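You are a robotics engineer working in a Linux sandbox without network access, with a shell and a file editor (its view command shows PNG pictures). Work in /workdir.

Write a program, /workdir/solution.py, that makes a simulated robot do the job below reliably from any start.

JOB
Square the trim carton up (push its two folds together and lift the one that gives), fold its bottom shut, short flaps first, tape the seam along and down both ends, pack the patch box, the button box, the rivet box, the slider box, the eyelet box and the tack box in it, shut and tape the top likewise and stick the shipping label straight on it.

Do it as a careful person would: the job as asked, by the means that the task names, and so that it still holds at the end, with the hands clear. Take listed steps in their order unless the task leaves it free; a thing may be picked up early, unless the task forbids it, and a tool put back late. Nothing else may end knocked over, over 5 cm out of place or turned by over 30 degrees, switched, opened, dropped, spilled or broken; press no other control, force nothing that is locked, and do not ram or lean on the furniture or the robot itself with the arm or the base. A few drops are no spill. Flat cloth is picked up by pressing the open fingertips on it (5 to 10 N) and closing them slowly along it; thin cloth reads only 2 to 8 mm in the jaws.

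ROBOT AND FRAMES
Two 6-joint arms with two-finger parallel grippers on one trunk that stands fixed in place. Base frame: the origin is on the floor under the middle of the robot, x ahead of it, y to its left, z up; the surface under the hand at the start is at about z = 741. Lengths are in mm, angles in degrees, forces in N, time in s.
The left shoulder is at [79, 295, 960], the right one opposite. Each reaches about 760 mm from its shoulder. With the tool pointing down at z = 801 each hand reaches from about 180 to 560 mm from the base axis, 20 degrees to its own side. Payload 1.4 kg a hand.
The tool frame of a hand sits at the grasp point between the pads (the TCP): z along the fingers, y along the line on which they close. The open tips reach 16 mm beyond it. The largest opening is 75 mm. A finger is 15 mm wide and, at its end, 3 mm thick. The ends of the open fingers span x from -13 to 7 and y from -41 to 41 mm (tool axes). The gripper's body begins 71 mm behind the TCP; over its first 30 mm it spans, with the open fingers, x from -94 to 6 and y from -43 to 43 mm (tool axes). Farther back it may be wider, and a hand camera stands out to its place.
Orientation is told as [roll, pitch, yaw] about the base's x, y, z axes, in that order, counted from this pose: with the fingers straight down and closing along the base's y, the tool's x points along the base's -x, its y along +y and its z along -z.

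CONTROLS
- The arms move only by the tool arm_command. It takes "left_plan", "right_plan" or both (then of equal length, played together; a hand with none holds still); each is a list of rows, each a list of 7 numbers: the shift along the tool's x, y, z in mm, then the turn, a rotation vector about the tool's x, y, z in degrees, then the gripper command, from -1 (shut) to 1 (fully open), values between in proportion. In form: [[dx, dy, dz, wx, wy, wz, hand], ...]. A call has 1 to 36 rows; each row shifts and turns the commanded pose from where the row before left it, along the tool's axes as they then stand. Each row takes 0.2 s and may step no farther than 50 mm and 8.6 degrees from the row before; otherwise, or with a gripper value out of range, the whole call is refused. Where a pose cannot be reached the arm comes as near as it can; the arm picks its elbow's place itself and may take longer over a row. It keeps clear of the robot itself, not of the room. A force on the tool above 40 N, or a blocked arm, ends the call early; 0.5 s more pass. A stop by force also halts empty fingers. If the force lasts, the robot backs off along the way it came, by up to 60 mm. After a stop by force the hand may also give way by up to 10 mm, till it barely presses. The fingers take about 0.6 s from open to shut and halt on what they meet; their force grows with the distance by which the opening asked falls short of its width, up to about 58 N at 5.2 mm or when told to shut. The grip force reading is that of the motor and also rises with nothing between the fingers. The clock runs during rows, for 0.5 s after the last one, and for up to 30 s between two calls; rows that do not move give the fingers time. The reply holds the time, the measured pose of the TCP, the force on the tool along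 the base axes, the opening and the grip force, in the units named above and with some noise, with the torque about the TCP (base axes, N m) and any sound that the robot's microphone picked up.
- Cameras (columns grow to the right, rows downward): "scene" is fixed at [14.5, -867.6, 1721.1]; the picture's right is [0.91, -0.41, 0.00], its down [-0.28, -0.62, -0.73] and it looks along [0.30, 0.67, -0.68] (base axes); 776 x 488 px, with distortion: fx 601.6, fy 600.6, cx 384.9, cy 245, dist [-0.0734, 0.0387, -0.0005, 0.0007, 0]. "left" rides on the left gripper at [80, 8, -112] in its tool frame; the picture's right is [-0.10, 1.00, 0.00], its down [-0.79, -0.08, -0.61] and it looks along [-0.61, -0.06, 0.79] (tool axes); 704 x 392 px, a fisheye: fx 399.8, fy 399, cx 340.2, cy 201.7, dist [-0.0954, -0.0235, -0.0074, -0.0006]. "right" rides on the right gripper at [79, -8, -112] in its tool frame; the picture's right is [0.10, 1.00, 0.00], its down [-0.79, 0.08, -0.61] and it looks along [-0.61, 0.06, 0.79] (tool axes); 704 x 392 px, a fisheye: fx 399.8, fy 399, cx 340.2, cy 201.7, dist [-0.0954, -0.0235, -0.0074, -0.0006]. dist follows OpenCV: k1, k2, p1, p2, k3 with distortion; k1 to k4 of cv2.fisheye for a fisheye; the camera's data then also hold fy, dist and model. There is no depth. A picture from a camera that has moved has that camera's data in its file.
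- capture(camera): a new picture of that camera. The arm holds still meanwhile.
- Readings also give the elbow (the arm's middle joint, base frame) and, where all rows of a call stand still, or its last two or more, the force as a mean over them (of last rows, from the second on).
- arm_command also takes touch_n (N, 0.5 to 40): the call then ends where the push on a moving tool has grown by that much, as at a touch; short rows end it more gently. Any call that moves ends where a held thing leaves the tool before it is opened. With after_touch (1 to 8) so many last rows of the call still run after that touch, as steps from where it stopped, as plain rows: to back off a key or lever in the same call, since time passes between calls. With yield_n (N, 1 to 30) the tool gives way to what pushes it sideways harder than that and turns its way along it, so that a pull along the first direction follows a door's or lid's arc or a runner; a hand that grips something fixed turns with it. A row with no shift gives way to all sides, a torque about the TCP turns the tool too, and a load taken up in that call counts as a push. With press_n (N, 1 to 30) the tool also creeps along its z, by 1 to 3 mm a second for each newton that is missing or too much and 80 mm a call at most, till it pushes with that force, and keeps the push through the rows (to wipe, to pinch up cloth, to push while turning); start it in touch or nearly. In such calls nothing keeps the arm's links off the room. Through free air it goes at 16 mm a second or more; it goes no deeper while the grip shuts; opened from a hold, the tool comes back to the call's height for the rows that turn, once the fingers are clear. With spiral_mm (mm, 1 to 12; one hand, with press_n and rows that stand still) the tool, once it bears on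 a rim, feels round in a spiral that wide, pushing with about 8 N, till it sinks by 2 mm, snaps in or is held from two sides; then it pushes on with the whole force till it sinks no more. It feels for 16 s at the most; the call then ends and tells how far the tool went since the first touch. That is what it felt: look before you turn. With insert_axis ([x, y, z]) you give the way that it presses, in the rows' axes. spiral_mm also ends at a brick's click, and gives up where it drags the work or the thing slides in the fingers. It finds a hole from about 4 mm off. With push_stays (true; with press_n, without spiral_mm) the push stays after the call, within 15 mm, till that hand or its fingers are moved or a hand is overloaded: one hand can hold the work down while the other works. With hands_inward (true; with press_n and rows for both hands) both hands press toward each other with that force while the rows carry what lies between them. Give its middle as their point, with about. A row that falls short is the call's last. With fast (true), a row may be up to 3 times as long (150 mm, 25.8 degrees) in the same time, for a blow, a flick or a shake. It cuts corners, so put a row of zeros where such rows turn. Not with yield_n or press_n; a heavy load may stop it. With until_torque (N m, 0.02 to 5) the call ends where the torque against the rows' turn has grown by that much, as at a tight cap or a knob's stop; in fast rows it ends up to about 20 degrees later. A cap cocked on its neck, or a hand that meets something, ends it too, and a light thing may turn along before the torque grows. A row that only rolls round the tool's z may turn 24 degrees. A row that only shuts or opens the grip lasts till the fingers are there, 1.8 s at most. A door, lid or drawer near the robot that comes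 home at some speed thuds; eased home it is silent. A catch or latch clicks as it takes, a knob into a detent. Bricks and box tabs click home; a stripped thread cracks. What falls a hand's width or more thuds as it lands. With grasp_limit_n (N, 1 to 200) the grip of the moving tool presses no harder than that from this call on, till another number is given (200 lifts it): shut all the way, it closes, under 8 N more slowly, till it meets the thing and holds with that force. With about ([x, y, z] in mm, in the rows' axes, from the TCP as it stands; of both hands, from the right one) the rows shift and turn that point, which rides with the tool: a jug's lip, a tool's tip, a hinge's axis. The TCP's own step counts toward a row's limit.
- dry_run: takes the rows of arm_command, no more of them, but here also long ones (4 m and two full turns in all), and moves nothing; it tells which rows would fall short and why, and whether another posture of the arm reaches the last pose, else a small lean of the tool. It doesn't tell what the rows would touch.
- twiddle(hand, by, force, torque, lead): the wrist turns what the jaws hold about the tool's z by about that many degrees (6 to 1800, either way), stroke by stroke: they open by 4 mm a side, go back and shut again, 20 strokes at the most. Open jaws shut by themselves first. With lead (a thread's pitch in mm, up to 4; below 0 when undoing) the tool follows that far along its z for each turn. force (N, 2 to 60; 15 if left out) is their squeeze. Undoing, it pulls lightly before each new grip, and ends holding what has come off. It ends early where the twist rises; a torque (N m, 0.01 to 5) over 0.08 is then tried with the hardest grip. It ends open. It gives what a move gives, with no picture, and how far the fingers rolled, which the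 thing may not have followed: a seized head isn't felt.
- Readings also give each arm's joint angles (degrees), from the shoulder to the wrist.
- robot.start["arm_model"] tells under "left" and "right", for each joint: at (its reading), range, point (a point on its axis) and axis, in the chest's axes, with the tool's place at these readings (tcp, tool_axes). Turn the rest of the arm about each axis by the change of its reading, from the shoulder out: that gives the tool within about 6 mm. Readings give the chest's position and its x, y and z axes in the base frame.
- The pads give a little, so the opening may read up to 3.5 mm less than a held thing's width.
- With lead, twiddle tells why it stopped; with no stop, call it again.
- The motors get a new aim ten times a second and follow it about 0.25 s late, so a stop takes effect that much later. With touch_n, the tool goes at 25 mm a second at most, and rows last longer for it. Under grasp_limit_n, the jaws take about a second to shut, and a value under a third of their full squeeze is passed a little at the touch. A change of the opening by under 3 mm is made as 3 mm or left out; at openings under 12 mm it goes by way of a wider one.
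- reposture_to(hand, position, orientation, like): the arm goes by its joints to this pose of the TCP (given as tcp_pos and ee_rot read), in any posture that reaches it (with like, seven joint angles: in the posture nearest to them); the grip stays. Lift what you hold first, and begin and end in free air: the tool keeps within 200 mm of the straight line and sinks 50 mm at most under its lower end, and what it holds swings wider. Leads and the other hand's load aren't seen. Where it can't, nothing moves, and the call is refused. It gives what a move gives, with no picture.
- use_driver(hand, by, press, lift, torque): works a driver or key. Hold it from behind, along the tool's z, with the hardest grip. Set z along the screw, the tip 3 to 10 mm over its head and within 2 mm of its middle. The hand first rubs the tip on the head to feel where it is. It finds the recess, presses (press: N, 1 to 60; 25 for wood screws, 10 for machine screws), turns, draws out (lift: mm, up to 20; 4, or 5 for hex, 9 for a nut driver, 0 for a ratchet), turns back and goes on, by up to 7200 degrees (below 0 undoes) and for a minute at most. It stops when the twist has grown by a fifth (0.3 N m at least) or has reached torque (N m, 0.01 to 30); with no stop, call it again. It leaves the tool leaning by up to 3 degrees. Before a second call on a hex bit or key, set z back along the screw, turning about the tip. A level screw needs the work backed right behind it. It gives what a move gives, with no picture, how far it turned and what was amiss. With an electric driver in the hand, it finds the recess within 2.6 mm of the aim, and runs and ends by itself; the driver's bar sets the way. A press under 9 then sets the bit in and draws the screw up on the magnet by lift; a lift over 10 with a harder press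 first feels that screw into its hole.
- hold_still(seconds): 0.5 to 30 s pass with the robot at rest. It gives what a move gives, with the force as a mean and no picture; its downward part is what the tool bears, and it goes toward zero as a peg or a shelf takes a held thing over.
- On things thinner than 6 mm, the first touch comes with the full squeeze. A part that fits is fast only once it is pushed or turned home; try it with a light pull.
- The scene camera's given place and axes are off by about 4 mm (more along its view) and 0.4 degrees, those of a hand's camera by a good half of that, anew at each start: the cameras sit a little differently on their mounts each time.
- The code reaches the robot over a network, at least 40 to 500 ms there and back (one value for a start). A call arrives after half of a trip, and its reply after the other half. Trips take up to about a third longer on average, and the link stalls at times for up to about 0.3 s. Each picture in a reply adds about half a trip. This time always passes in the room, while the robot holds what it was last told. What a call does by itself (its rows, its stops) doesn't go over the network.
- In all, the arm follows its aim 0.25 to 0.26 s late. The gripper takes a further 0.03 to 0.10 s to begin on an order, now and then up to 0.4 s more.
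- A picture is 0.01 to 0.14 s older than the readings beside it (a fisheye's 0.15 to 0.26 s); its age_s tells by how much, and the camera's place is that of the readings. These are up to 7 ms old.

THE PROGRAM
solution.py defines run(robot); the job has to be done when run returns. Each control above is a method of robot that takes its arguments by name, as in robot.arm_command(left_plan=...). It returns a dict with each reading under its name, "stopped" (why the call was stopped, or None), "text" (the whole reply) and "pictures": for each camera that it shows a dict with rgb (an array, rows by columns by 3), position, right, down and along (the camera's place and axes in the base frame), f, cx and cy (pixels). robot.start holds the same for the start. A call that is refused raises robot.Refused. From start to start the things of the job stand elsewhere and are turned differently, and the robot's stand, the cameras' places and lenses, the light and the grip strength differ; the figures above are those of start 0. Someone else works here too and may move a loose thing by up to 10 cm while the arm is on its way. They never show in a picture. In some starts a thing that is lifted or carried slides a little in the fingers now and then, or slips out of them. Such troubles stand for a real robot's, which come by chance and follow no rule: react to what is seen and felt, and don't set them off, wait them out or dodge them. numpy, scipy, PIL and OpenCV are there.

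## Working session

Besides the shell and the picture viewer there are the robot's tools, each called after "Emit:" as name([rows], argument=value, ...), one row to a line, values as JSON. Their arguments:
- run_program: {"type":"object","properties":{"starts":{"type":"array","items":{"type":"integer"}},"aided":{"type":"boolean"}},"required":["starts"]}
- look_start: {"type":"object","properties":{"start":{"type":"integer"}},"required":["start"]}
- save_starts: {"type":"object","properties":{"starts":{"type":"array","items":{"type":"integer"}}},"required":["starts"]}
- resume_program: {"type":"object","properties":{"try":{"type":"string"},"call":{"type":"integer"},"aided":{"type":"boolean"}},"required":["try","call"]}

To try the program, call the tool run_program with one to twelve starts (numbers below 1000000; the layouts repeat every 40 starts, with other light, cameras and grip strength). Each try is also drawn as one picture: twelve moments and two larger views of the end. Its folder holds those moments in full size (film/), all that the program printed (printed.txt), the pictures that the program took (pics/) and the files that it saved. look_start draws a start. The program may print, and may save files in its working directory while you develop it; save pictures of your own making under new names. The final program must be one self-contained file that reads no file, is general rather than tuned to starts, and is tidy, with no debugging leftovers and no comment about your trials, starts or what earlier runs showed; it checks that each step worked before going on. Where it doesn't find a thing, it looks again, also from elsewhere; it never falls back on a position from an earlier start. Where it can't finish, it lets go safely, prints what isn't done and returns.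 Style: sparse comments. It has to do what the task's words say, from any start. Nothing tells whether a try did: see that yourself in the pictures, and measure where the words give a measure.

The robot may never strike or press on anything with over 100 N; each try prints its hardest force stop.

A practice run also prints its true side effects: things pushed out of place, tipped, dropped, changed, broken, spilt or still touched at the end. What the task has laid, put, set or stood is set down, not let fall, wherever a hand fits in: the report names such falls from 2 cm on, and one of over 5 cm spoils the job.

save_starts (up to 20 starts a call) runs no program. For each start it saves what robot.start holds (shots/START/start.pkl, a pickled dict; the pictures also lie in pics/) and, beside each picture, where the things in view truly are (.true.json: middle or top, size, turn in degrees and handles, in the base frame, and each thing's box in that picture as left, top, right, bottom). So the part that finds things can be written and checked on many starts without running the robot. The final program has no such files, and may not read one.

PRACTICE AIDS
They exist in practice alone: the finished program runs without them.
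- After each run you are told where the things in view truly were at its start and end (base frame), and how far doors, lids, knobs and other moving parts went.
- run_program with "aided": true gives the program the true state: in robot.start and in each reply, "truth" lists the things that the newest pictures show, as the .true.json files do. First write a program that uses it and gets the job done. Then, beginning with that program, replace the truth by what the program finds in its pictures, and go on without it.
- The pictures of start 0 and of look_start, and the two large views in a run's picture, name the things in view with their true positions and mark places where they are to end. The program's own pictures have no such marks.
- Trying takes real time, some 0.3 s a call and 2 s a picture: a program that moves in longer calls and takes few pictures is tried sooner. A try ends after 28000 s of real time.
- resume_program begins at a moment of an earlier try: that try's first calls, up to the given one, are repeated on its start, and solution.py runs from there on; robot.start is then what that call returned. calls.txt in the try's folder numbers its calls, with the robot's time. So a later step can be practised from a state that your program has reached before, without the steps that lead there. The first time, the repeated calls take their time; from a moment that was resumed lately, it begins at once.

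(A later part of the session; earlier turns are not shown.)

```bash
cd /workdir && cat devlib.py mk.py lg.sh allmock.sh report.sh tmp/lib.py; ls; ls runs | tail -30
```

```text
# ======== dev only
import json, pickle, base64, traceback, time as _time
np.set_printoptions(suppress=True, linewidth=200, precision=1)
_LOG = open("log.txt", "w")
_print = print
def print(*a):
    _print(*a, file=_LOG, flush=True)
def I(v):
    return ",".join("%d" % round(x) for x in np.ravel(v))
KNOWN = ("taken","stopped","text","pictures","truth","time_s","chest position","chest axes")
REC = None
def freeze(job):
    a = job.arms
    d = {k: (type(v).__name__, dict(vars(v))) if type(v).__name__ in ("Carton", "Table") else ("", v) for k, v in vars(job).items() if k != "arms"}
    return base64.b64encode(pickle.dumps((d, a.error, a.weight, a.load, a.room, a.slack))).decode()
def thaw(job, text):
    a = job.arms; fixed = {k: a.room[k] for k in ("fixed", "table")}
    d, a.error, a.weight, a.load, a.room, a.slack = pickle.loads(base64.b64decode(text)); a.room.update(fixed)
    for k, (cls, v) in d.items():
        if cls: o = object.__new__(globals()[cls]); o.__dict__.update(v); v = o
        setattr(job, k, v)
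class Rec:
    def __init__(self, r):
        global REC; REC = self
        self._r, self.n, self.job = r, RESUME["n"] if RESUME else 0, None
        self.start, self.Refused = r.start, r.Refused
        self.mock = hasattr(type(r), "mock"); self.heard = []
        self.f = open("state.txt", "w"); self.cur = {t["name"]: t for t in r.start.get("truth", [])}; self.truth = dict(self.cur)
        if RESUME: self.start.update({k: v for k, v in RESUME["last"].items() if k not in r.start})
        self.start.setdefault("arm_model", MODEL); self.start.setdefault("chest position", [0, 0, 960])
    def write(self, out={}, stopped=(), step=None):
        a = self.job.arms
        cmd = {s: [a.sent[s][0].tolist(), a.sent[s][1].tolist()] for s in SIDES}
        for s in stopped: cmd[s] = [out[s + "_tcp_pos"], rpy(*out[s + "_ee_rot"]).tolist()]
        last = {k: v for k, v in {**a.last, **out}.items() if k.startswith(SIDES) or k == "time_s"}
        if not self.mock: self.f.write(json.dumps({"n": self.n, "step": step, "cmd": cmd, "grip": a.grip, "last": last, "job": freeze(self.job)}) + "\n"); self.f.flush()
    def __getattr__(self, name):
        def call(**kw):
            out = getattr(self._r, name)(**kw); self.n += 1
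            if name == "capture": self.cur = {t["name"]: t for t in out.get("truth", [])}; self.truth.update(self.cur)
            if out.get("stopped"): print("  STOP #%d" % self.n, out["stopped"][:150])
            for k in out:
                if "out of reach" in k: print("  SHORT #%d" % self.n, k[:5], str(out[k])[:200])
                if k not in KNOWN and not k.startswith("stop") and not k.startswith(SIDES) and not str(out[k]).replace("rip", "").strip(", ") == "": print("  KEY #%d" % self.n, k, str(out[k])[:200])
            self.write(out, [s for s in SIDES if out.get("stopped") and s + "_plan" in kw])
            return out
        return call
def mkjob(robot):
    r = Rec(robot); job = r.job = Job(r); a = job.arms
    if r.mock: robot.a, robot.rec = a, r
    if RESUME:
        a.sent = {s: (np.array(v[0]), np.array(v[1])) for s, v in RESUME["cmd"].items()}; a.grip = RESUME["grip"]
        if "job" in RESUME: thaw(job, RESUME["job"])
        else: a.error, a.weight, a.load, _ = pickle.loads(base64.b64decode(RESUME["mem"]))["_arms"]
        a.correct(a.error)
    return job
def play(job, first, last=99):
    for k, (what, step) in enumerate(steps(job)):
        if first <= k <= last:
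            t = _time.time()
            try: step()
            except Exception as e:
                if REC.mock: raise
                print("FAILED #%d" % REC.n, repr(e), ">".join("%s:%d" % (f.name, f.lineno) for f in traceback.extract_tb(e.__traceback__)[1:])); job.arms.picture("scene"); return False
            REC.write(step=k)
            print("== %d %s: call %d, t=%.0f (real %.0f)" % (k, what, REC.n, job.arms.last["time_s"], _time.time() - t))
    return True
_picture = Arms.picture
def picture(self, camera):
    cam = _picture(self, camera); cam.truth, cam.n = dict(REC.cur), REC.n; return cam
Arms.picture = picture
def keep(kind, views, *args):
    if REC.mock: return
    vs = [{**vars(v), "rgb": cv2.imencode(".png", v.rgb)[1]} for v in views]
    args = [("Carton", vars(x)) if isinstance(x, Carton) else x for x in args]
    pickle.dump((kind, [{k: x for k, x in v.items() if k in ("rgb","p","R","f","c","k","fish","h","w","side","joints","mount","robot","truth","n")} for v in vs], args), open("see_%03d_%s.pkl" % (REC.n, kind), "wb"))
def seen(views):
    return {n: t for v in views for n, t in v.truth.items()}
def note(text, job=None, *frame, roller=None, cams=(), clamp=None):
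    if job and not REC.mock:
        a = job.arms; C = job.carton
        if frame:
            pivot, right = frame
            for s in SIDES: pt = TIP if s == "left" or a.grip[s] < 0 else Squaring.PUSHER; P = a.point(s, pt) - pivot; F = a.force(s, pt); text += " | %s u%d h%d F %d,%d" % (s[0], P @ right, P[2], F @ right, F[2])
        if clamp:
            for s in SIDES: text += " | %s %s F %s" % (s[0], I(a.point(s, TIP)), I(a.force(s, TIP)))
        if roller is not None:
            text += " at %s F %s w %.1f" % (I((a.point("right", roller) - C.top()) @ C.R), I(a.force("right", roller) @ C.R), a.width("right")); G = a.pose("right")[1] @ job.gun_held[1]; text += " lean %.0f" % np.degrees(np.arctan2(-G[:, 0] @ C.seam, -G[2, 0]))
        for c in cams: keep("note", [a.picture(c)], text, C, job.gun_held)
        if SPY and not cams: a.picture("scene")
        if cams or SPY:
            K = true_carton(REC.cur, C); text += "  >" + (show(K) if K else "?")
            if text.startswith("packed"): text += "".join("\n     %s %s %s" % (n, I((V(*t["centre"]) - K.centre) @ K.R), t["tilt"]) for n, t in REC.cur.items() if n in BOXES and n not in job.boxes and K)
    print("#%d" % REC.n, text)
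SPY = False
def true_carton(T, like):
    """The true carton, labelled as near as possible to the carton 'like'."""
    names = ("front", "left", "back", "right")
    g = [v["now"] if "back" not in k else 180 - v["now"] for k, v in T.items() if k.endswith("wall") and k.startswith("trim")]
    g = g[0] if g else 90
    d = V(-cos(g), sin(g), 0) * 86.5
    L = {"front": -d, "back": d, "left": V(-121.5, 0, 0), "right": V(121.5, 0, 0)}
    d = V(cos(g), sin(g), 0) * 86.5; L["front"], L["back"] = -d, d
    A, B, W = [], [], []
    for n, t in T.items():
        k = n.split()
        if n == "trim carton": A.append(L["front"]); B.append(t["centre"])
        elif n.startswith("trim carton") and k[-1] == "wall": A.append(L[k[2]]); B.append(t["centre"])
        elif n.startswith("trim carton") and k[-1] == "flap":
            A.append(L[k[2]] + EZ * (50.5 if k[2] in ("front", "back") else 47) * (1 if k[3] == "top" else -1)); B.append(t["pivot"])
    if len(A) < 3: return None
    A, B = np.array(A, float), np.array(B, float)
    best = None
    for sx in (1, -1):
        A2 = A * V(sx, 1, 1)
        r, e = Rot.align_vectors(B - B.mean(0), A2 - A2.mean(0))
        if best is None or e < best[0] - 1 or (sx == HAND and e < best[0] + 1): best = (e, r.as_matrix(), A2, sx)
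    e, R, A2, sx = best
    c = B.mean(0) - R @ A2.mean(0)
    S = max((np.diag(s) for s in ((1, 1, 1), (-1, -1, 1), (1, -1, -1), (-1, 1, -1))), key=lambda S: np.trace(like.R.T @ R @ S))
    g = g if sx == 1 else 180 - g
    out = Carton(c, R @ S, g if S[2, 2] > 0 else 180 - g, like.flaps)
    for i, o in enumerate((-EY, EX, EY, -EX)):
        o = S @ o
        nm = "front" if o[1] < -.5 else "back" if o[1] > .5 else "right" if o[0] * sx > 0 else "left"
        for k, top in ((i, S[2, 2] > 0), (i + 4, S[2, 2] < 0)):
            t = T.get("trim carton %s %s flap" % (nm, "top" if top else "bottom"))
            if t: out.flaps[k] = t["now"]
    out.err = e
    return out
HAND = 1
def show(C):
    return "C %s yaw %.0f up %s sh %.0f fl %s|%s" % (I(C.centre), C.yaw, I(C.R[2] * 100), C.shear, I(C.flaps[:4]), I(C.flaps[4:]))

def level(C):
    up = np.argmax(np.abs(C.R[2])); axis = np.cross(C.R[:, up] * np.sign(C.R[2, up]), EZ)
    R = from_rotvec(np.degrees(axis)) @ C.R
    return Carton(C.centre, R, C.shear, C.flaps)
LAYOUT = dict(edge=[560,677,569,472,425,655,533,518,504,598,562,554,457,612,497,432,482,500,587,475], foot=[685,660,730,680,660,770,690,690,630,640,700,585,675,745,615,665,640,680,655,655],
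  label=[(613,-339),(567,-272),(538,-352),(643,-463),(528,-514),(582,-309),(523,-462),(516,-414),(450,-415),(571,-299),(529,-416),(449,-405),(498,-456),(558,-303),(450,-465),(540,-513),(483,-465),(671,-459),(516,-362),(580,-399)])
class TrueTable:
    def __init__(self, views):
        T = seen(views); keep("survey", views)
        k = int(np.argmin(np.linalg.norm(V(*LAYOUT["label"]) - T["shipping label"]["centre"][:2], axis=1)))
        self.edge = LAYOUT["edge"][k] - 12
        self.leaflet = [block((LAYOUT["foot"][k] + 100 + 28 * i, self.edge - 590, TABLE + 40 + 80 * i), (100, 220, 40)) for i in range(3)]
    def holds(self, P): return bool(P[:, 1].max() < self.edge and P[:, 0].min() > 235 and P[:, 1].min() > self.edge - 1330)
def true_fit_carton(views, guess):
    keep("carton", views, guess)
    C = guess if REC.mock else true_carton(seen(views), guess)
    if C is None: print("   carton not seen"); return guess
    if not REC.mock: print("   #%d" % REC.n, show(C), " off", I(C.centre - guess.centre), "%.0f" % (C.yaw - guess.yaw))
    return level(C)
def true_find_flat_carton(views):
    T = seen(views); t = T.get("trim carton") or {"centre": [415, -97, 743], "yaw": -113}; R = lying(t["yaw"] + 90)
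    C = Carton((0, 0, 0), R, 2).rested(V(*t["centre"]) - R[:, 0] * SHORT, R)
    return C if REC.mock else level(true_carton(T, C))
def true_find_label(views):
    t = seen(views)["shipping label"]; return V(*t["centre"]), rz(wrap(t["yaw"] + 90, 180) + 180)
def true_fit_label(views, guess):
    keep("label", views, guess); t = seen(views).get("shipping label")
    if REC.mock: return guess
    print("   label", t and [t[k] for k in ("centre", "yaw", "tilt")], t and I((t["centre"] - guess[0]) @ guess[1]))
    if not t or norm(t["centre"] - guess[0]) > 45: return None
    yaw = heading(guess[1][:, 0]); return V(*t["centre"][:2], guess[0][2]), rz(yaw + wrap(t["yaw"] + 90 - yaw, 180))
def true_find_gun(views, guess=None):
    T = seen(views); t = T.get("red tape gun")
    if t is None and guess: print("   gun not seen"); return guess
    if t is None: t = {"yaw": -5, "handles": [[T["shipping label"]["centre"][0] * 0.6 + 70, max(-670, T["shipping label"]["centre"][1] - 200), 769]]}
    G = rz(t["yaw"]); out = V(*t["handles"][0]) + G @ V(65, 0, 0), G
    if not REC.mock: print("   gun", I(out[0]), t["yaw"], t.get("tilt"), guess and I(out[0] - guess[0]))
    return out
def true_fit_gun(views, guess):
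    keep("gun", views, guess); return guess if REC.mock else true_find_gun(views, guess)
def true_find_box(views, name):
    t = seen(views).get(name)
    if len(views) == 1 and hasattr(views[0], "rgb"): keep("search", views, name); print("   search", name, t and (t["centre"], t["tilt"]))
    return t and box_at(name, *t["centre"][:2], t["yaw"])
def true_fit_box(views, name, guess):
    keep("box", views, name, guess); t = seen(views).get(name)
    if REC.mock or not t: return guess
    yaw = heading(guess[1][:, 0]); out = box_at(name, *t["centre"][:2], yaw + wrap(t["yaw"] - yaw, 180))
    print("   %s off %s %.0f tilt %s" % (name, I(out[0] - guess[0]), wrap(t["yaw"] - yaw, 180), t["tilt"])); return out
if STUBS:
    Table = TrueTable; Table.__name__ = "Table"
    for _n in "fit_carton find_flat_carton find_label find_gun fit_gun find_box fit_box fit_label".split(): globals()[_n] = globals()["true_" + _n]
MODEL = {'left': {'at': [14.68, 11.43, 0.0, 97.04, 71.39, 90.0, 14.83], 'range': [[-148.0, 173.0], [-88.0, 118.0], [0.0, 0.0], [2.0, 175.0], [-88.0, 88.0], [2.0, 178.0], [-118.0, 118.0]], 'point': [[60.0, 300.0, -40.9], [79.3, 294.9, 0.0], [79.3, 294.9, 0.0], [130.0, 281.6, 258.8], [373.1, 217.9, 238.0], [411.5, 207.9, 164.1], [373.4, 217.9, 128.7]], 'axis': [[0.0, 0.0, -1.0], [0.2535, 0.9673, 0.0], [0.0, 0.0, 0.0], [0.2535, 0.9673, 0.0], [0.2535, 0.9673, 0.0], [0.9673, -0.2535, 0.0024], [-0.0023, 0.0007, 1.0]], 'slides': [False, False, False, False, False, False, False], 'tcp': [329.7, 217.7, -2.4], 'tool_axes': [[-1.0, -0.0025, -0.0023], [-0.0025, 1.0, -0.0007], [0.0023, -0.0007, -1.0]]}, 'right': {'at': [44.82, 18.21, 0.0, 88.3, 73.09, 90.15, 44.75], 'range': [[-148.0, 173.0], [-88.0, 118.0], [0.0, 0.0], [2.0, 175.0], [-88.0, 88.0], [2.0, 178.0], [-118.0, 118.0]], 'point':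 [[60.0, -300.0, -40.9], [74.2, -285.9, 0.0], [74.2, -285.9, 0.0], [132.7, -227.7, 250.8], [311.4, -50.2, 238.7], [339.8, -22.0, 165.0], [312.0, -49.7, 129.4]], 'axis': [[0.0, 0.0, 1.0], [-0.7049, 0.7093, 0.0], [0.0, 0.0, 0.0], [-0.7049, 0.7093, 0.0], [-0.7049, 0.7093, 0.0], [-0.7093, -0.7049, -0.0071], [0.0069, 0.0031, -1.0]], 'slides': [False, False, False, False, False, False, False], 'tcp': [268.9, -49.3, -1.9], 'tool_axes': [[-1.0, -0.0012, -0.0069], [-0.0012, 1.0, 0.0031], [0.0069, 0.0031, -1.0]]}}
CAL = {7: {'left': [-0.17, -0.04, -0.04, 3.93, -2.53, 6.23, 18.86, 10.68, -0.77, -0.96, -2.91, -1.42, -0.02, -0.05, 0.01], 'right': [0.37, -0.13, 0.49, -2.89, 1.5, 2.14, -4.93, 2.52, 8.0, 0.22, -0.99, -1.1, -0.01, 0.21, 0.02]}, 0: {'left': [0.39, -0.18, 0.08, 1.65, 0.78, -1.22, 10.36, -0.88, 0.05, 1.8, 1.4, 0.62, 0.08, -0.03, -0.0], 'right': [-0.25, -0.31, 0.45, 2.87, -0.54, -3.35, 16.4, 1.17, 1.84, 3.49, -2.03, -3.09, 0.21, -0.13, 0.01]}, 3: {'left': [0.01, -0.2, 0.03, 1.8, -0.18, 1.53, 10.63, 1.57, 1.6, -0.51, -1.45, 3.03, 0.01, 0.17, 0.01], 'right': [0.01, 0.33, 0.35, 0.39, -0.08, 1.91, 8.74, -2.2, 8.93, 1.74, 0.23, -3.52, 0.07, 0.12, -0.01]}, 12: {'left': [-0.34, -0.18, -0.38, -5.17, -1.56, -2.31, -21.37, 1.66, 3.42, -0.27, 0.84, -2.52, 0.08, 0.22, -0.02], 'right': [0.46, -0.71, 1.07, 4.68, 1.31, 0.37, 25.62, 2.5, 4.3, -1.1, 0.17, 1.53, 0.07, -0.43, -0.0]}}
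def inspect(job, top=True):
    a, C = job.arms, job.carton
    for s, way in (("left", 1), ("right", -1)):
        at = C.top() + C.seam * way * 123 - EZ * 40; best = None
        for d, h, side, spin in itertools.product((140, 100, 60), (110, 170), (0, 60, -60, 120), (0, 40, -40, 80, -80, 120, -120)):
            q = a.gaze(s, at + C.seam * way * d + EZ * h + C.across * side, at, spin)
            if q is not None and a.kin[s].margin(q) > 5 and a.clearance({OTHER[s]: a.aim(OTHER[s]), s: q}, [s]) > 15: best = q; break
        if best is not None:
            a.travel(still=2, grip=OPEN, **{s: best}); keep("inspect", [a.picture(s)], C, way); a.travel(**{s: WATCH})
"""mk.py test.py [try call]: builds solution.py and runs it on the mock."""
import sys, json, os, glob, traceback, time
R = None
if len(sys.argv) > 2:
    d = glob.glob("/workdir/runs/%s*" % sys.argv[2])[0]
    key = ("step", int(sys.argv[3][1:])) if sys.argv[3][0] == "s" else ("n", int(sys.argv[3]))
    R = [x for x in map(json.loads, open(d + "/state.txt")) if x.get(key[0]) == key[1]][-1]
    R.pop("truth", None); print("resume", d.split("/")[-1], R["n"]); os.environ.setdefault("S", str(int(d.split("start")[-1]) % 20))
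src = "".join(open(f).read() for f in sorted(glob.glob("/workdir/src/*.py"))) + "\nRESUME = %r\nSTUBS = %r\n" % (R, not os.environ.get("SEE")) + open("devlib.py").read() + open(sys.argv[1]).read()
if not os.environ.get("DRY"): open("solution.py", "w").write(src)
if os.environ.get("NOMOCK"): compile(src, "s", "exec"); sys.exit()
os.makedirs("tmp/mock%s" % os.environ.get("S", ""), exist_ok=True); os.chdir("tmp/mock%s" % os.environ.get("S", ""))
open("built.py", "w").write(src)
M = {}
exec(compile(src, os.getcwd() + "/built.py", "exec"), M)
M["fit_errors"] = lambda kin, views: {s: M["np"].zeros(15) for s in M["SIDES"]}
if os.environ.get("SEE"): exec("Table = TrueTable\nfor _n in 'fit_carton find_flat_carton find_label find_gun fit_gun find_box fit_box fit_label'.split(): globals()[_n] = globals()['true_' + _n]", M)
ZONE = []
_bend = M["Arms"].bend
def bend(self, s, pose, force, point):
    out = _bend(self, s, pose, force, point); q = self.solve(s, *out[:2])
    if q is None or self.kin[s].margin(q) < 1.1: M["print"]("! #%d %s bent to a limit" % (M["REC"].n + 1, s))
    return pose
M["Arms"].bend = bend
import numpy as np, pickle
class Mock:
    mock = True
    class Refused(Exception): pass
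    def __init__(s):
        d = pickle.load(open("/workdir/shots/%s/start.pkl" % os.environ.get("S", "7"), "rb"))
        s.start = d; s.t = 0; s.held = {}
        s.kin = {h: M["Kin"](d["arm_model"][h], np.array(d["chest position"])) for h in M["SIDES"]}
        if R: d.update(R["last"])
        s.P = {h: (np.array(d[h + "_tcp_pos"], float), M["rpy"](*d[h + "_ee_rot"])) for h in M["SIDES"]}
        if R and R["cmd"]: s.P = {h: tuple(map(np.array, v)) for h, v in R["cmd"].items()}
        s.q = {h: s.kin[h].ik(*s.P[h], np.array(d[h + "_joint angles"])[M["Kin"].J])[0] for h in M["SIDES"]}
        s.m = dict(s.q)
        s.w = {h: d[h + "_grip_width"] for h in M["SIDES"]}
        d.update(s.reply())
    def reply(s):
        d = {"stopped": None, "time_s": s.t, "text": ""}
        for h in M["SIDES"]:
            p, Rm = s.kin[h].chain(s.m[h])[:2]
            d.update({h + "_tcp_pos": p.tolist(), h + "_ee_rot": M["to_rpy"](Rm).tolist(), h + "_force": [0,0,0], h + "_finger_force": 0, h + "_torque": [0,0,0], h + "_grip_width": s.w[h], h + "_joint angles": np.insert(s.q[h], 2, 0).tolist()})
        return d
    def arm_command(s, left_plan=None, right_plan=None, **kw):
        plans = {h: r for h, r in (("left", left_plan), ("right", right_plan)) if r}
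        low = {}; a = s.a
        def note(k, v, lim):
            if v < lim: low[k] = min(low.get(k, 99), round(v))
        for i in range(len(left_plan or right_plan)):
            for h, rows in plans.items():
                r = rows[i]
                assert np.linalg.norm(r[:3]) <= 50 and np.linalg.norm(r[3:6]) <= 8.6, r
                p, Rm = s.P[h]
                s.P[h] = p + Rm @ r[:3], Rm @ M["from_rotvec"](r[3:6]); s.w[h] = max(round(37.5 * (r[6] + 1)), s.held.get(h, 0))
                if r[6] > -1: s.held[h] = 0
                elif "grasp_limit_n" in kw:
                    near = [b for b in s.rec.job.boxes.values() if np.linalg.norm(b[0] - p) < 35]
                    s.held[h] = 2 * near[0][2][np.abs(Rm[:, 1] @ near[0][1]).argmax()] if near else 21.8 if h == "right" else 2.5
                s.q[h] = s.kin[h].ik(*s.P[h], s.q[h])[0]
                s.m[h] = np.clip(s.m[h], s.q[h] - M["SLACK"], s.q[h] + M["SLACK"])
                note(h[0] + ":joint", s.kin[h].margin(s.q[h]), 5)
            B = {h: a.spheres(h, a.true(h, s.m[h]) + a.droop(h, s.q[h])) for h in M["SIDES"]}
            def lab(h, k):
                n = len(B[h][0]); nl = len(a.load[h]); nf = n - 15 - nl - 17
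                return "finger" if k < nf else "body" if k < nf + 12 else "wrist" if k < nf + 14 else "cam" if k < nf + 17 else "load" if k < n - 15 else "arm"
            for h in plans:
                P, r = B[h]
                ZONE.extend((s.rec.n, *x[:2], t) for x, t in zip(P[:-2], r) if x[2] - t < 790)
                for g, boxes in a.room.items():
                    for j, (c, Rb, half) in enumerate(boxes):
                        d = np.linalg.norm(np.maximum(np.abs((P[:-2] - c) @ Rb) - half, 0), axis=1) - r[:-2]
                        for k in np.where(d < 8)[0]:
                            if (lab(h, k) not in ("finger", "load") or g != "carton" or d[k] < -9 and lab(h, k) == "load") and (lab(h, k), g) not in (("load", "table"), ("finger", "table")): note("%s:%s-%s%d" % (h[0], lab(h, k), g, j), d[k], 8)
                note(h[0] + ":self", (M["cdist"](P[:-13], P[-6:]) - r[:-13, None] - r[-6:]).min(), 15)
            d = M["cdist"](B["left"][0], B["right"][0]) - B["left"][1][:, None] - B["right"][1]
            i, j = np.unravel_index(d.argmin(), d.shape); note(lab("left", i) + "/" + lab("right", j), d.min(), 18 if lab("left", i) + lab("right", j) != "fingerfinger" else 0)
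            for h, dd in zip(M["SIDES"], (d, d.T)): dd[len(dd) - 15 - len(a.load[h]):len(dd) - 15] = 999
            i, j = np.unravel_index(d.argmin(), d.shape); note("guard:" + lab("left", i) + "/" + lab("right", j), d.min(), 56 if lab("left", i) + lab("right", j) != "fingerfinger" else 3)
        if low: M["print"]("!", "#%d" % (s.rec.n + 1), " ".join("%s=%d" % kv for kv in low.items()))
        s.t += 0.2 * len(left_plan or right_plan) + 0.8
        return s.reply()
    def hold_still(s, seconds): return s.reply()
    def capture(s, camera): return {"pictures": s.start["pictures"], "truth": [t for c in ("scene", "left", "right") for t in json.load(open("/workdir/shots/%s/pics/000_%s.true.json" % (os.environ.get("S", "7"), c)))["things"]]}
t0 = time.time()
try:
    m = Mock(); M["run"](m); print("mock ok, %.0f s (cpu %.0f)" % (m.t, time.time() - t0))
except Exception:
    print("after call", m.rec.n, "".join(l for l in traceback.format_exc().splitlines(True)[-19:] if "^^" not in l and "~~" not in l).replace(os.getcwd(), ""))
np.save("zone.npy", np.array(ZONE))
print("".join(l for l in open("log.txt") if l.startswith(("!", "==")) or os.environ.get("V")))
#!/bin/bash
# lg.sh run start from-regex [to-regex]
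sed -n "/$3/,/${4:-zzzz}/p" /workdir/runs/$1_start$2/log.txt | sed 's/ fl 0,0,0,0|0,0,0,0//' | cut -c1-${W:-150}
#!/bin/bash
# allmock.sh "starts"
for s in $1; do echo $s; done | xargs -P 2 -I{} sh -c 'V=1 DRY=1 S={} OMP_NUM_THREADS=1 OPENBLAS_NUM_THREADS=1 python3 mk.py t1.py > tmp/mock_{}.txt 2>&1'
#!/bin/bash
for s in $1; do f=tmp/mock_$s.txt; echo "-- $s: $(grep -E 'mock ok|Failed|Error' $f | tail -1) $(grep -E ', in [a-z_]+$' $f | sed 's/.*in //' | tail -n +4 | tr '\n' '>') sh$(grep -c ' shift ' $f) $(grep 'flat carton' $f | sed 's/.*to //') $(grep "clamp \[" $f | sed 's/.*\(\[.*\]\).*/\1/' | tr -d '.\n')"; grep '^!' $f | grep -v -E "${3:-zzz}" | head -${2:-3} | cut -c1-120; done
import glob,pickle,json,os,sys
src = "".join(open(f).read() for f in sorted(glob.glob("/workdir/src/*.py")))
exec(src)
np.set_printoptions(suppress=True, linewidth=200, precision=1)
def note(*a,**k): pass
def scene_cam(run, img=None):
    d=glob.glob('/workdir/runs/%s'%run)[0]; j=json.load(open(d+'/pics/000_scene.json'))
    j=j.get('camera',j); j['rgb']=cv2.imread(img or d+'/pics/000_scene.png')[...,::-1].copy(); return Cam(j)
def edges_of(b):
    c,R,h=b; P=[c+R@(h*V(i,j,0)) for i,j in ((1,1),(1,-1),(-1,-1),(-1,1))]; return list(zip(P,P[1:]+P[:1]))
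def draw(cam,img,segs,col=(0,255,255),sc=1):
    for a,b in segs:
        uv=(cam.project(np.linspace(a,b,12))+0.5)*sc-0.5; cv2.polylines(img,[np.round(uv*8).astype(np.int32)],False,col,1,cv2.LINE_AA,3)
    return img
def load(f):
    kind, vs, args = pickle.load(open(f,'rb')); out=[]
    for v in vs:
        c=object.__new__(Cam); c.__dict__.update(v); c.rgb=cv2.imdecode(v['rgb'],1); out.append(c)
    def un(x):
        if isinstance(x,tuple) and len(x)==2 and isinstance(x[0],str) and x[0]=='Carton':
            c=object.__new__(Carton); c.__dict__.update(x[1]); return c
        return x
    return kind,out,[un(x) for x in args]
def save(f,ims,cols=None,gamma=1):
    if not isinstance(ims,list): ims=[ims]
    cols=cols or len(ims)
    ims=[np.dstack([i]*3) if i.ndim==2 else i for i in ims]
    h=max(i.shape[0] for i in ims); w=max(i.shape[1] for i in ims)
    ims=[np.pad(i,((0,h-i.shape[0]+2),(0,w-i.shape[1]+2),(0,0))) for i in ims]
    while len(ims)%cols: ims.append(ims[0]*0)
    m=np.vstack([np.hstack(ims[k:k+cols]) for k in range(0,len(ims),cols)])[:,:,::-1]
    cv2.imwrite(f,(255*(np.clip(m,0,255)/255.)**gamma).astype(np.uint8))
def I(v): return ",".join("%d" % round(x) for x in np.ravel(v))
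allmock.sh
base.py
bot0.py
c1.py
c2.py
c3.py
c4.py
c5.py
c6.py
c7.py
c8.py
c9.py
crop.py
dev.py
dev2.py
devlib.py
geo.py
h1.py
h2.py
k10.py
k11.py
k12.py
k13.py
k14.py
k15.py
k16.py
k17.py
k18.py
k19.py
k20.py
k21.py
k22.py
k23.py
k24.py
k25.py
k26.py
k27.py
k28.py
k29.py
k9.py
last.sh
lastpic.sh
lg.sh
mk.py
mont.py
old
pics
r1.py
report.sh
runs
shots
solution.py
src
start0
t1.py
t2.py
t3.py
tmp
vw.py
059_start12
059_start18
059_start3
059_start5
059_start7
060_start0
060_start12
060_start5
060_start7
061_start12
062_start12
063_start12
064_start12
065_start12
066_start12
067_start12
068_start12
069_start12
070_start7
071_start7
072_start7
073_start7
074_start7
075_start7
076_start0
076_start14
076_start18
076_start3
076_start5
076_start9
```

```bash
cd /workdir && W=150 ./lg.sh 076 0 "== 6"; grep -n "left the tool" runs/076_start3/calls.txt runs/076_start14/calls.txt runs/076_start18/calls.txt | cut -c1-400; tail -5 runs/076_start3/calls.txt | cut -c1-400; cat vw.py; cat tmp/z.py; cat tmp/ed.py
```

```text
== 6 fold the long bottom flaps: call 225, t=384 (real 51)
   gun 354,-480,769 45.0 0 0,0,0
#232 gun w 21.8
#237 over the seam at -138,-1,31 F 0,1,1 w 21.8  >C 398,-36,877 yaw 50 up 0,0,100 sh 88 fl 90,95,90,99|0,1,1,0
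#239 roll (-155, -56, -3) at -153,2,-60 F 0,0,0 w 21.8
#240 roll (-138, -56, -3, 2) at -133,2,-59 F 2,1,1 w 21.8
#241 roll (-136, -56, -3, 5) at -137,4,-59 F 5,0,0 w 21.8
#242 roll (-136, -42, -3, 5, 1) at -136,2,-43 F 5,0,1 w 21.8
#243 roll (-136, -27, -3, 5, 1) at -137,1,-26 F 5,0,0 w 21.8
#244 roll (-136, -12, -2, 5, 1) at -137,-1,-10 F 5,0,1 w 21.8
#245 roll (-136, -6, -1, 1.5, 1) at -132,-4,-7 F 1,1,2 w 21.8
#246 roll (-135, 10, 1, 1, 0) at -120,-1,7 F 0,1,1 w 21.8
#247 roll (-122, 13, 3, 1, -2) at -102,5,9 F 0,0,-1 w 21.8
#248 roll (-110, 12, 4, 1, -7) at -94,4,8 F 1,0,-7 w 21.8
#249 roll (-80, 12, 6, 1, -8) at -68,2,8 F 1,0,-7 w 21.8
#250 roll (-48, 12, 7, 1, -10) at -44,-1,9 F 1,0,-9 w 21.8
#252 roll (-10, 12, 9, 1, -8) at -2,0,9 F 1,0,-8 w 21.8
#253 roll (30, 12, 15, 1, -7) at 38,-3,9 F 1,0,-6 w 21.8
#254 roll (65, 12, 24, 1, -7) at 70,2,9 F 0,-1,-7 w 21.8
#255 roll (92, 12, 33, 1, -6) at 100,-2,9 F 0,-1,-6 w 21.8
#256 roll (108, 12, 39, 0, -5) at 107,1,9 F 0,-1,-4 w 21.8
#257 roll (124, 10, 44, 0, -2) at 124,-3,8 F 0,0,0 w 21.8
#258 roll (136, -4, 46) at 136,-6,5 F 0,0,0 w 21.8
#259 roll (136, -22, 46) at 137,-5,-17 F 0,1,0 w 21.8
#260 roll (134, -22, 46, -2) at 136,1,-25 F -2,-1,0 w 21.8
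#261 roll (134, -24, 46, -5, -1) at 134,5,-26 F -5,-1,-1 w 21.8
#262 roll (134, -36, 46, -6, -2) at 126,9,-37 F -6,-1,-2 w 21.8
#263 roll (134, -49, 46, -6, -2) at 128,6,-52 F -6,-2,-2 w 21.8
#264 roll (134, -62, 46, -6, -2) at 128,3,-63 F -7,-3,-3 w 21.8
  SHORT #265 right row 16 (row 16: the arm would meet the other arm; short by 9.0 mm and 1.0 degrees)
FAILED #266 Failed('no free way for the arm') tape:1217>put_gun:1134>travel:478
169 355.0 s arm_command
170 356.8 s arm_command
171 358.5 s arm_command
172 360.6 s arm_command
173 361.1 s capture
"""vw.py run cols scale [x0,y0,x1,y1 crop for scene] [indices]: montage of the run's pictures"""
import sys,glob,cv2,numpy as np
d=glob.glob('/workdir/runs/%03d_*'%int(sys.argv[1].split(':')[0]))
d=[x for x in d if ':' not in sys.argv[1] or x.endswith('start'+sys.argv[1].split(':')[1])][0]
cols,sc=int(sys.argv[2]),float(sys.argv[3])
fs=sorted(glob.glob(d+'/pics/*.png'),key=lambda f:int(f.split('/')[-1].split('_')[0]))
crop=eval(sys.argv[4]) if len(sys.argv)>4 else None
if len(sys.argv)>5:
    sel=sys.argv[5]
    fs=[f for f in fs if sel in f] if sel.isalpha() else [fs[i] for i in eval('['+sel+']')]
ims=[]
for f in fs:
    i=cv2.imread(f); s=sc
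    if crop and 'scene' in f: i=i[crop[1]:crop[3],crop[0]:crop[2]]
    elif crop: s=sc*(crop[2]-crop[0])/i.shape[1]
    i=cv2.resize((255*(i/255.)**.75).astype(np.uint8),None,fx=s,fy=s,interpolation=cv2.INTER_CUBIC if s>1 else cv2.INTER_AREA)
    cv2.putText(i,f.split('/')[-1][:-4],(4,14),0,0.45,(0,255,255),1); ims.append(i)
h=max(i.shape[0] for i in ims); w=max(i.shape[1] for i in ims)
ims=[np.pad(i,((0,h-i.shape[0]+2),(0,w-i.shape[1]+2),(0,0))) for i in ims]
while len(ims)%cols: ims.append(ims[0]*0)
cv2.imwrite('/workdir/tmp/m.png',np.vstack([np.hstack(ims[k:k+cols]) for k in range(0,len(ims),cols)]))
import cv2,numpy as np,glob,sys
fs=sorted(glob.glob('/workdir/runs/%s*/pics/*.png'%sys.argv[1]))
fs=[fs[i] for i in eval(sys.argv[2])]; cols=int(sys.argv[3]); sc=float(sys.argv[4]); c=eval(sys.argv[5])
ims=[]
for f in fs:
    i=cv2.imread(f)[c[1]:c[3],c[0]:c[2]]; i=(255*(i/255.)**.7).astype(np.uint8); i=cv2.resize(i,None,fx=sc,fy=sc,interpolation=cv2.INTER_CUBIC); cv2.putText(i,f.split('/')[-1][:-4],(4,14),0,0.45,(0,255,255),1); ims.append(i)
while len(ims)%cols: ims.append(ims[0]*0)
cv2.imwrite('/workdir/tmp/m.png',np.vstack([np.hstack(ims[k:k+cols]) for k in range(0,len(ims),cols)]))
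def sub(f,a,b):
    f='/workdir/'+f; s=open(f).read(); assert s.count(a)==1,(f,a,s.count(a)); open(f,'w').write(s.replace(a,b))
def between(f,a,z,b):
    """replace from the start of a up to (not including) z"""
    f='/workdir/'+f; s=open(f).read(); assert s.count(a)==1,(f,a,s.count(a)); i=s.index(a); j=s.index(z,i+1) if z else len(s); open(f,'w').write(s[:i]+b+s[j:])
```

```bash
cd /workdir && cat > t3.py <<'E'
def run(robot):
    global SPY
    job = mkjob(robot); a = job.arms; plan = Taping(a, job.carton, job.gun_held); C = job.carton
    p = plan.gun(134, -62, 46, -6, -2); t = a.cmd["right"][0] + a.cmd["right"][1] @ plan.roller - p[0] - p[1] @ plan.roller
    print("trim", t @ C.R)
    if not REC.mock: plan.trim += t
    note("start", job, roller=plan.roller)
    for lean in range(42, 9, -4):
        plan.roll((134, -62, lean, -4, -1))
        if "snap" in str(a.last.get("heard")): break
    a.picture("scene")
    plan.roll((134, -62, lean), (155, -62, lean), (170, -40, lean))
    a.picture("scene")
    a.go(left=plan.beside(0, 60)); a.travel(left=ASIDE)
    plan.roll((170, 0, 25), (160, 70, 25), (160, 120, 15))
    job.put_gun(job.gun); job.watch(); inspect(job)
E
python3 mk.py t3.py 076_start0 264; grep -n "left the tool" -r runs/076_start3/log.txt runs/076_start14/log.txt runs/076_start18/log.txt
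```

```text
resume 076_start0 264
mock ok, 65 s (cpu 1)
! #265 r:load-carton5=-14 r:load-carton6=-14 guard:arm/finger=50 r:load-carton4=-11 r:load-carton1=-12
! #266 r:load-carton1=-12 guard:arm/finger=55
! #267 r:load-carton1=-12
! #268 r:load-carton1=-12
! #269 r:load-carton1=-12
! #270 r:load-carton1=-14 r:load-carton5=-10
! #271 r:load-carton1=-14 r:load-carton5=-10
! #272 r:load-carton1=-12
! #273 r:load-carton1=-10
! #275 r:load-carton1=-9
! #276 r:load-carton1=-14

runs/076_start3/log.txt:88:  STOP #172 stopped in row 2 (right hand): the held thing left the tool; the commanded pose is now the measured one
runs/076_start14/log.txt:97:  STOP #196 stopped in row 2 (right hand): the held thing left the tool; the commanded pose is now the measured one
runs/076_start18/log.txt:67:  STOP #148 stopped in row 5 (right hand): the held thing left the tool; the commanded pose is now the measured one
```

Emit:
resume_program(try="076_start0", call=264, aided=true)

```text
start 0: the program ran to its end; ended at 511 s after 28 calls; force stops 0; side effects: none; picture: runs/077_start0/film.png
truly, at the start (base frame, mm): trim carton middle [466.0, -51.0, 743.0], turned -84.0 degrees; patch box middle [420.0, 376.0, 758.0], turned -73.0 degrees; trim carton inside top [422.0, -55.0, 829.0], turned -84.0 degrees; button box middle [430.0, 225.0, 757.0], turned -72.0 degrees; rivet box middle [296.0, 271.0, 755.0], turned 54.0 degrees; slider box middle [338.0, 183.0, 755.0], turned -52.0 degrees; eyelet box middle [531.0, 209.0, 754.0], turned -103.0 degrees; tack box middle [624.0, 232.0, 754.0], turned -42.0 degrees; shipping label middle [613.0, -339.0, 815.0], turned -113.0 degrees; trim carton left bottom flap middle [373.0, -25.0, 750.0], turned to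 0.0 degrees (shut 90.0, open 0.0); trim carton front bottom flap middle [373.0, -60.0, 743.0], turned to 0.0 degrees (shut 90.0, open 0.0); trim carton left wall middle [463.0, -16.0, 750.0], turned to 2.0 degrees (shut 90.0, open 0.0); trim carton back bottom flap middle [391.0, -229.0, 753.0], turned to 0.0 degrees (shut 90.0, open 0.0); trim carton right bottom flap middle [398.0, -264.0, 746.0], turned to -0.0 degrees (shut 90.0, open 0.0); trim carton back wall middle [484.0, -219.0, 753.0], turned to 178.0 degrees (shut 90.0, open 0.0); trim carton left top flap middle [552.0, -6.0, 750.0], turned to 0.0 degrees (shut 90.0, open 0.0)
truly, at the end (base frame, mm): trim carton middle [347.0, -105.0, 877.0], turned -36.0 degrees; patch box middle [420.0, 376.0, 758.0], turned -73.0 degrees; trim carton inside top [397.0, -34.0, 922.0], turned -36.0 degrees; button box middle [295.0, 507.0, 757.0], turned 120.0 degrees; rivet box middle [395.0, 481.0, 755.0], turned 120.0 degrees; slider box middle [514.0, 319.0, 755.0], turned -90.0 degrees; eyelet box middle [352.0, 301.0, 754.0], turned 60.0 degrees; tack box middle [624.0, 232.0, 754.0], turned -42.0 degrees; shipping label middle [613.0, -339.0, 815.0], turned -113.0 degrees; trim carton front bottom flap middle [372.0, -70.0, 928.0], turned to 90.3 degrees (shut 90.0, open 0.0); trim carton left bottom flap middle [335.0, 9.0, 921.0], turned to 94.7 degrees (shut 90.0, open 0.0); trim carton left wall middle [301.0, 35.0, 877.0], turned to 87.8 degrees (shut 90.0, open 0.0); trim carton right bottom flap middle [465.0, -81.0, 918.0], turned to 98.6 degrees (shut 90.0, open 0.0); trim carton back bottom flap middle [428.0, -2.0, 928.0], turned to 90.5 degrees (shut 90.0, open 0.0); trim carton back wall middle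 [453.0, 33.0, 877.0], turned to 92.2 degrees (shut 90.0, open 0.0); trim carton right wall middle [499.0, -107.0, 877.0], turned to 87.8 degrees (shut 90.0, open 0.0)
truly, parts that move: trim carton left bottom flap turns from 90 (shut) to 0 (open) degrees: 0 at the start, 0 to 162.8 on the way, 94.7 at the end; trim carton front bottom flap turns from 90 (shut) to 0 (open) degrees: 0 at the start, -1 to 90.4 on the way, 90.3 at the end; trim carton left wall turns from 90 (shut) to 0 (open) degrees: 2 at the start, 2 to 135 on the way, 87.8 at the end; trim carton back bottom flap turns from 90 (shut) to 0 (open) degrees: 0 at the start, 0 to 90.5 on the way, 90.5 at the end; trim carton right bottom flap turns from 90 (shut) to 0 (open) degrees: -0 at the start, -0 to 161.9 on the way, 98.6 at the end; trim carton back wall turns from 90 (shut) to 0 (open) degrees: 178 at the start, 45 to 178 on the way, 92.2 at the end; trim carton left top flap turns from 90 (shut) to 0 (open) degrees: 0 at the start, 0 to 0.8 on the way, 0.8 at the end; trim carton right wall turns from 90 (shut) to 0 (open) degrees: 2 at the start, 2 to 135 on the way, 87.8 at the end
```

```bash
cd /workdir && cat runs/077_start0/log.txt | cut -c1-170; ls runs/077_start0/pics; python3 vw.py 77 2 1.0
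```

```text
trim [  0.1 -12.4  -0.3]
#264 start at 128,3,-63 F -7,-3,-2 w 21.8 lean 48
#265 roll (134, -62, 42, -4, -1) at 126,-2,-68 F -3,-1,-1 w 21.8 lean 45
  KEY #266 heard snap
#266 roll (134, -62, 38, -4, -1) at 126,-1,-67 F -3,-1,-1 w 21.8 lean 41
#268 roll (134, -62, 38) at 133,-8,-69 F 0,0,1 w 21.8 lean 39
#269 roll (155, -62, 38) at 158,-6,-64 F 0,0,-1 w 21.8 lean 37
#270 roll (170, -40, 38) at 170,-3,-41 F 0,1,0 w 21.8 lean 38
#274 roll (170, 0, 25) at 170,-1,-7 F 0,1,1 w 21.8 lean 26
#275 roll (160, 70, 25) at 165,1,69 F -1,-1,-1 w 21.8 lean 24
#276 roll (160, 120, 15) at 163,-2,119 F 0,1,-1 w 21.8 lean 15
   gun 352,-482,769 45.0 0 -2,-2,0
   #286 C 400,-36,877 yaw 54 up 0,0,100 sh 88 fl 90,95,90,99|0,1,1,0  off 1,0,0 4
307_scene.json
307_scene.png
311_scene.json
311_scene.png
324_right.json
324_right.png
326_left.json
326_left.png
327_right.json
327_right.png
329_left.json
329_left.png
332_right.json
332_right.png
```

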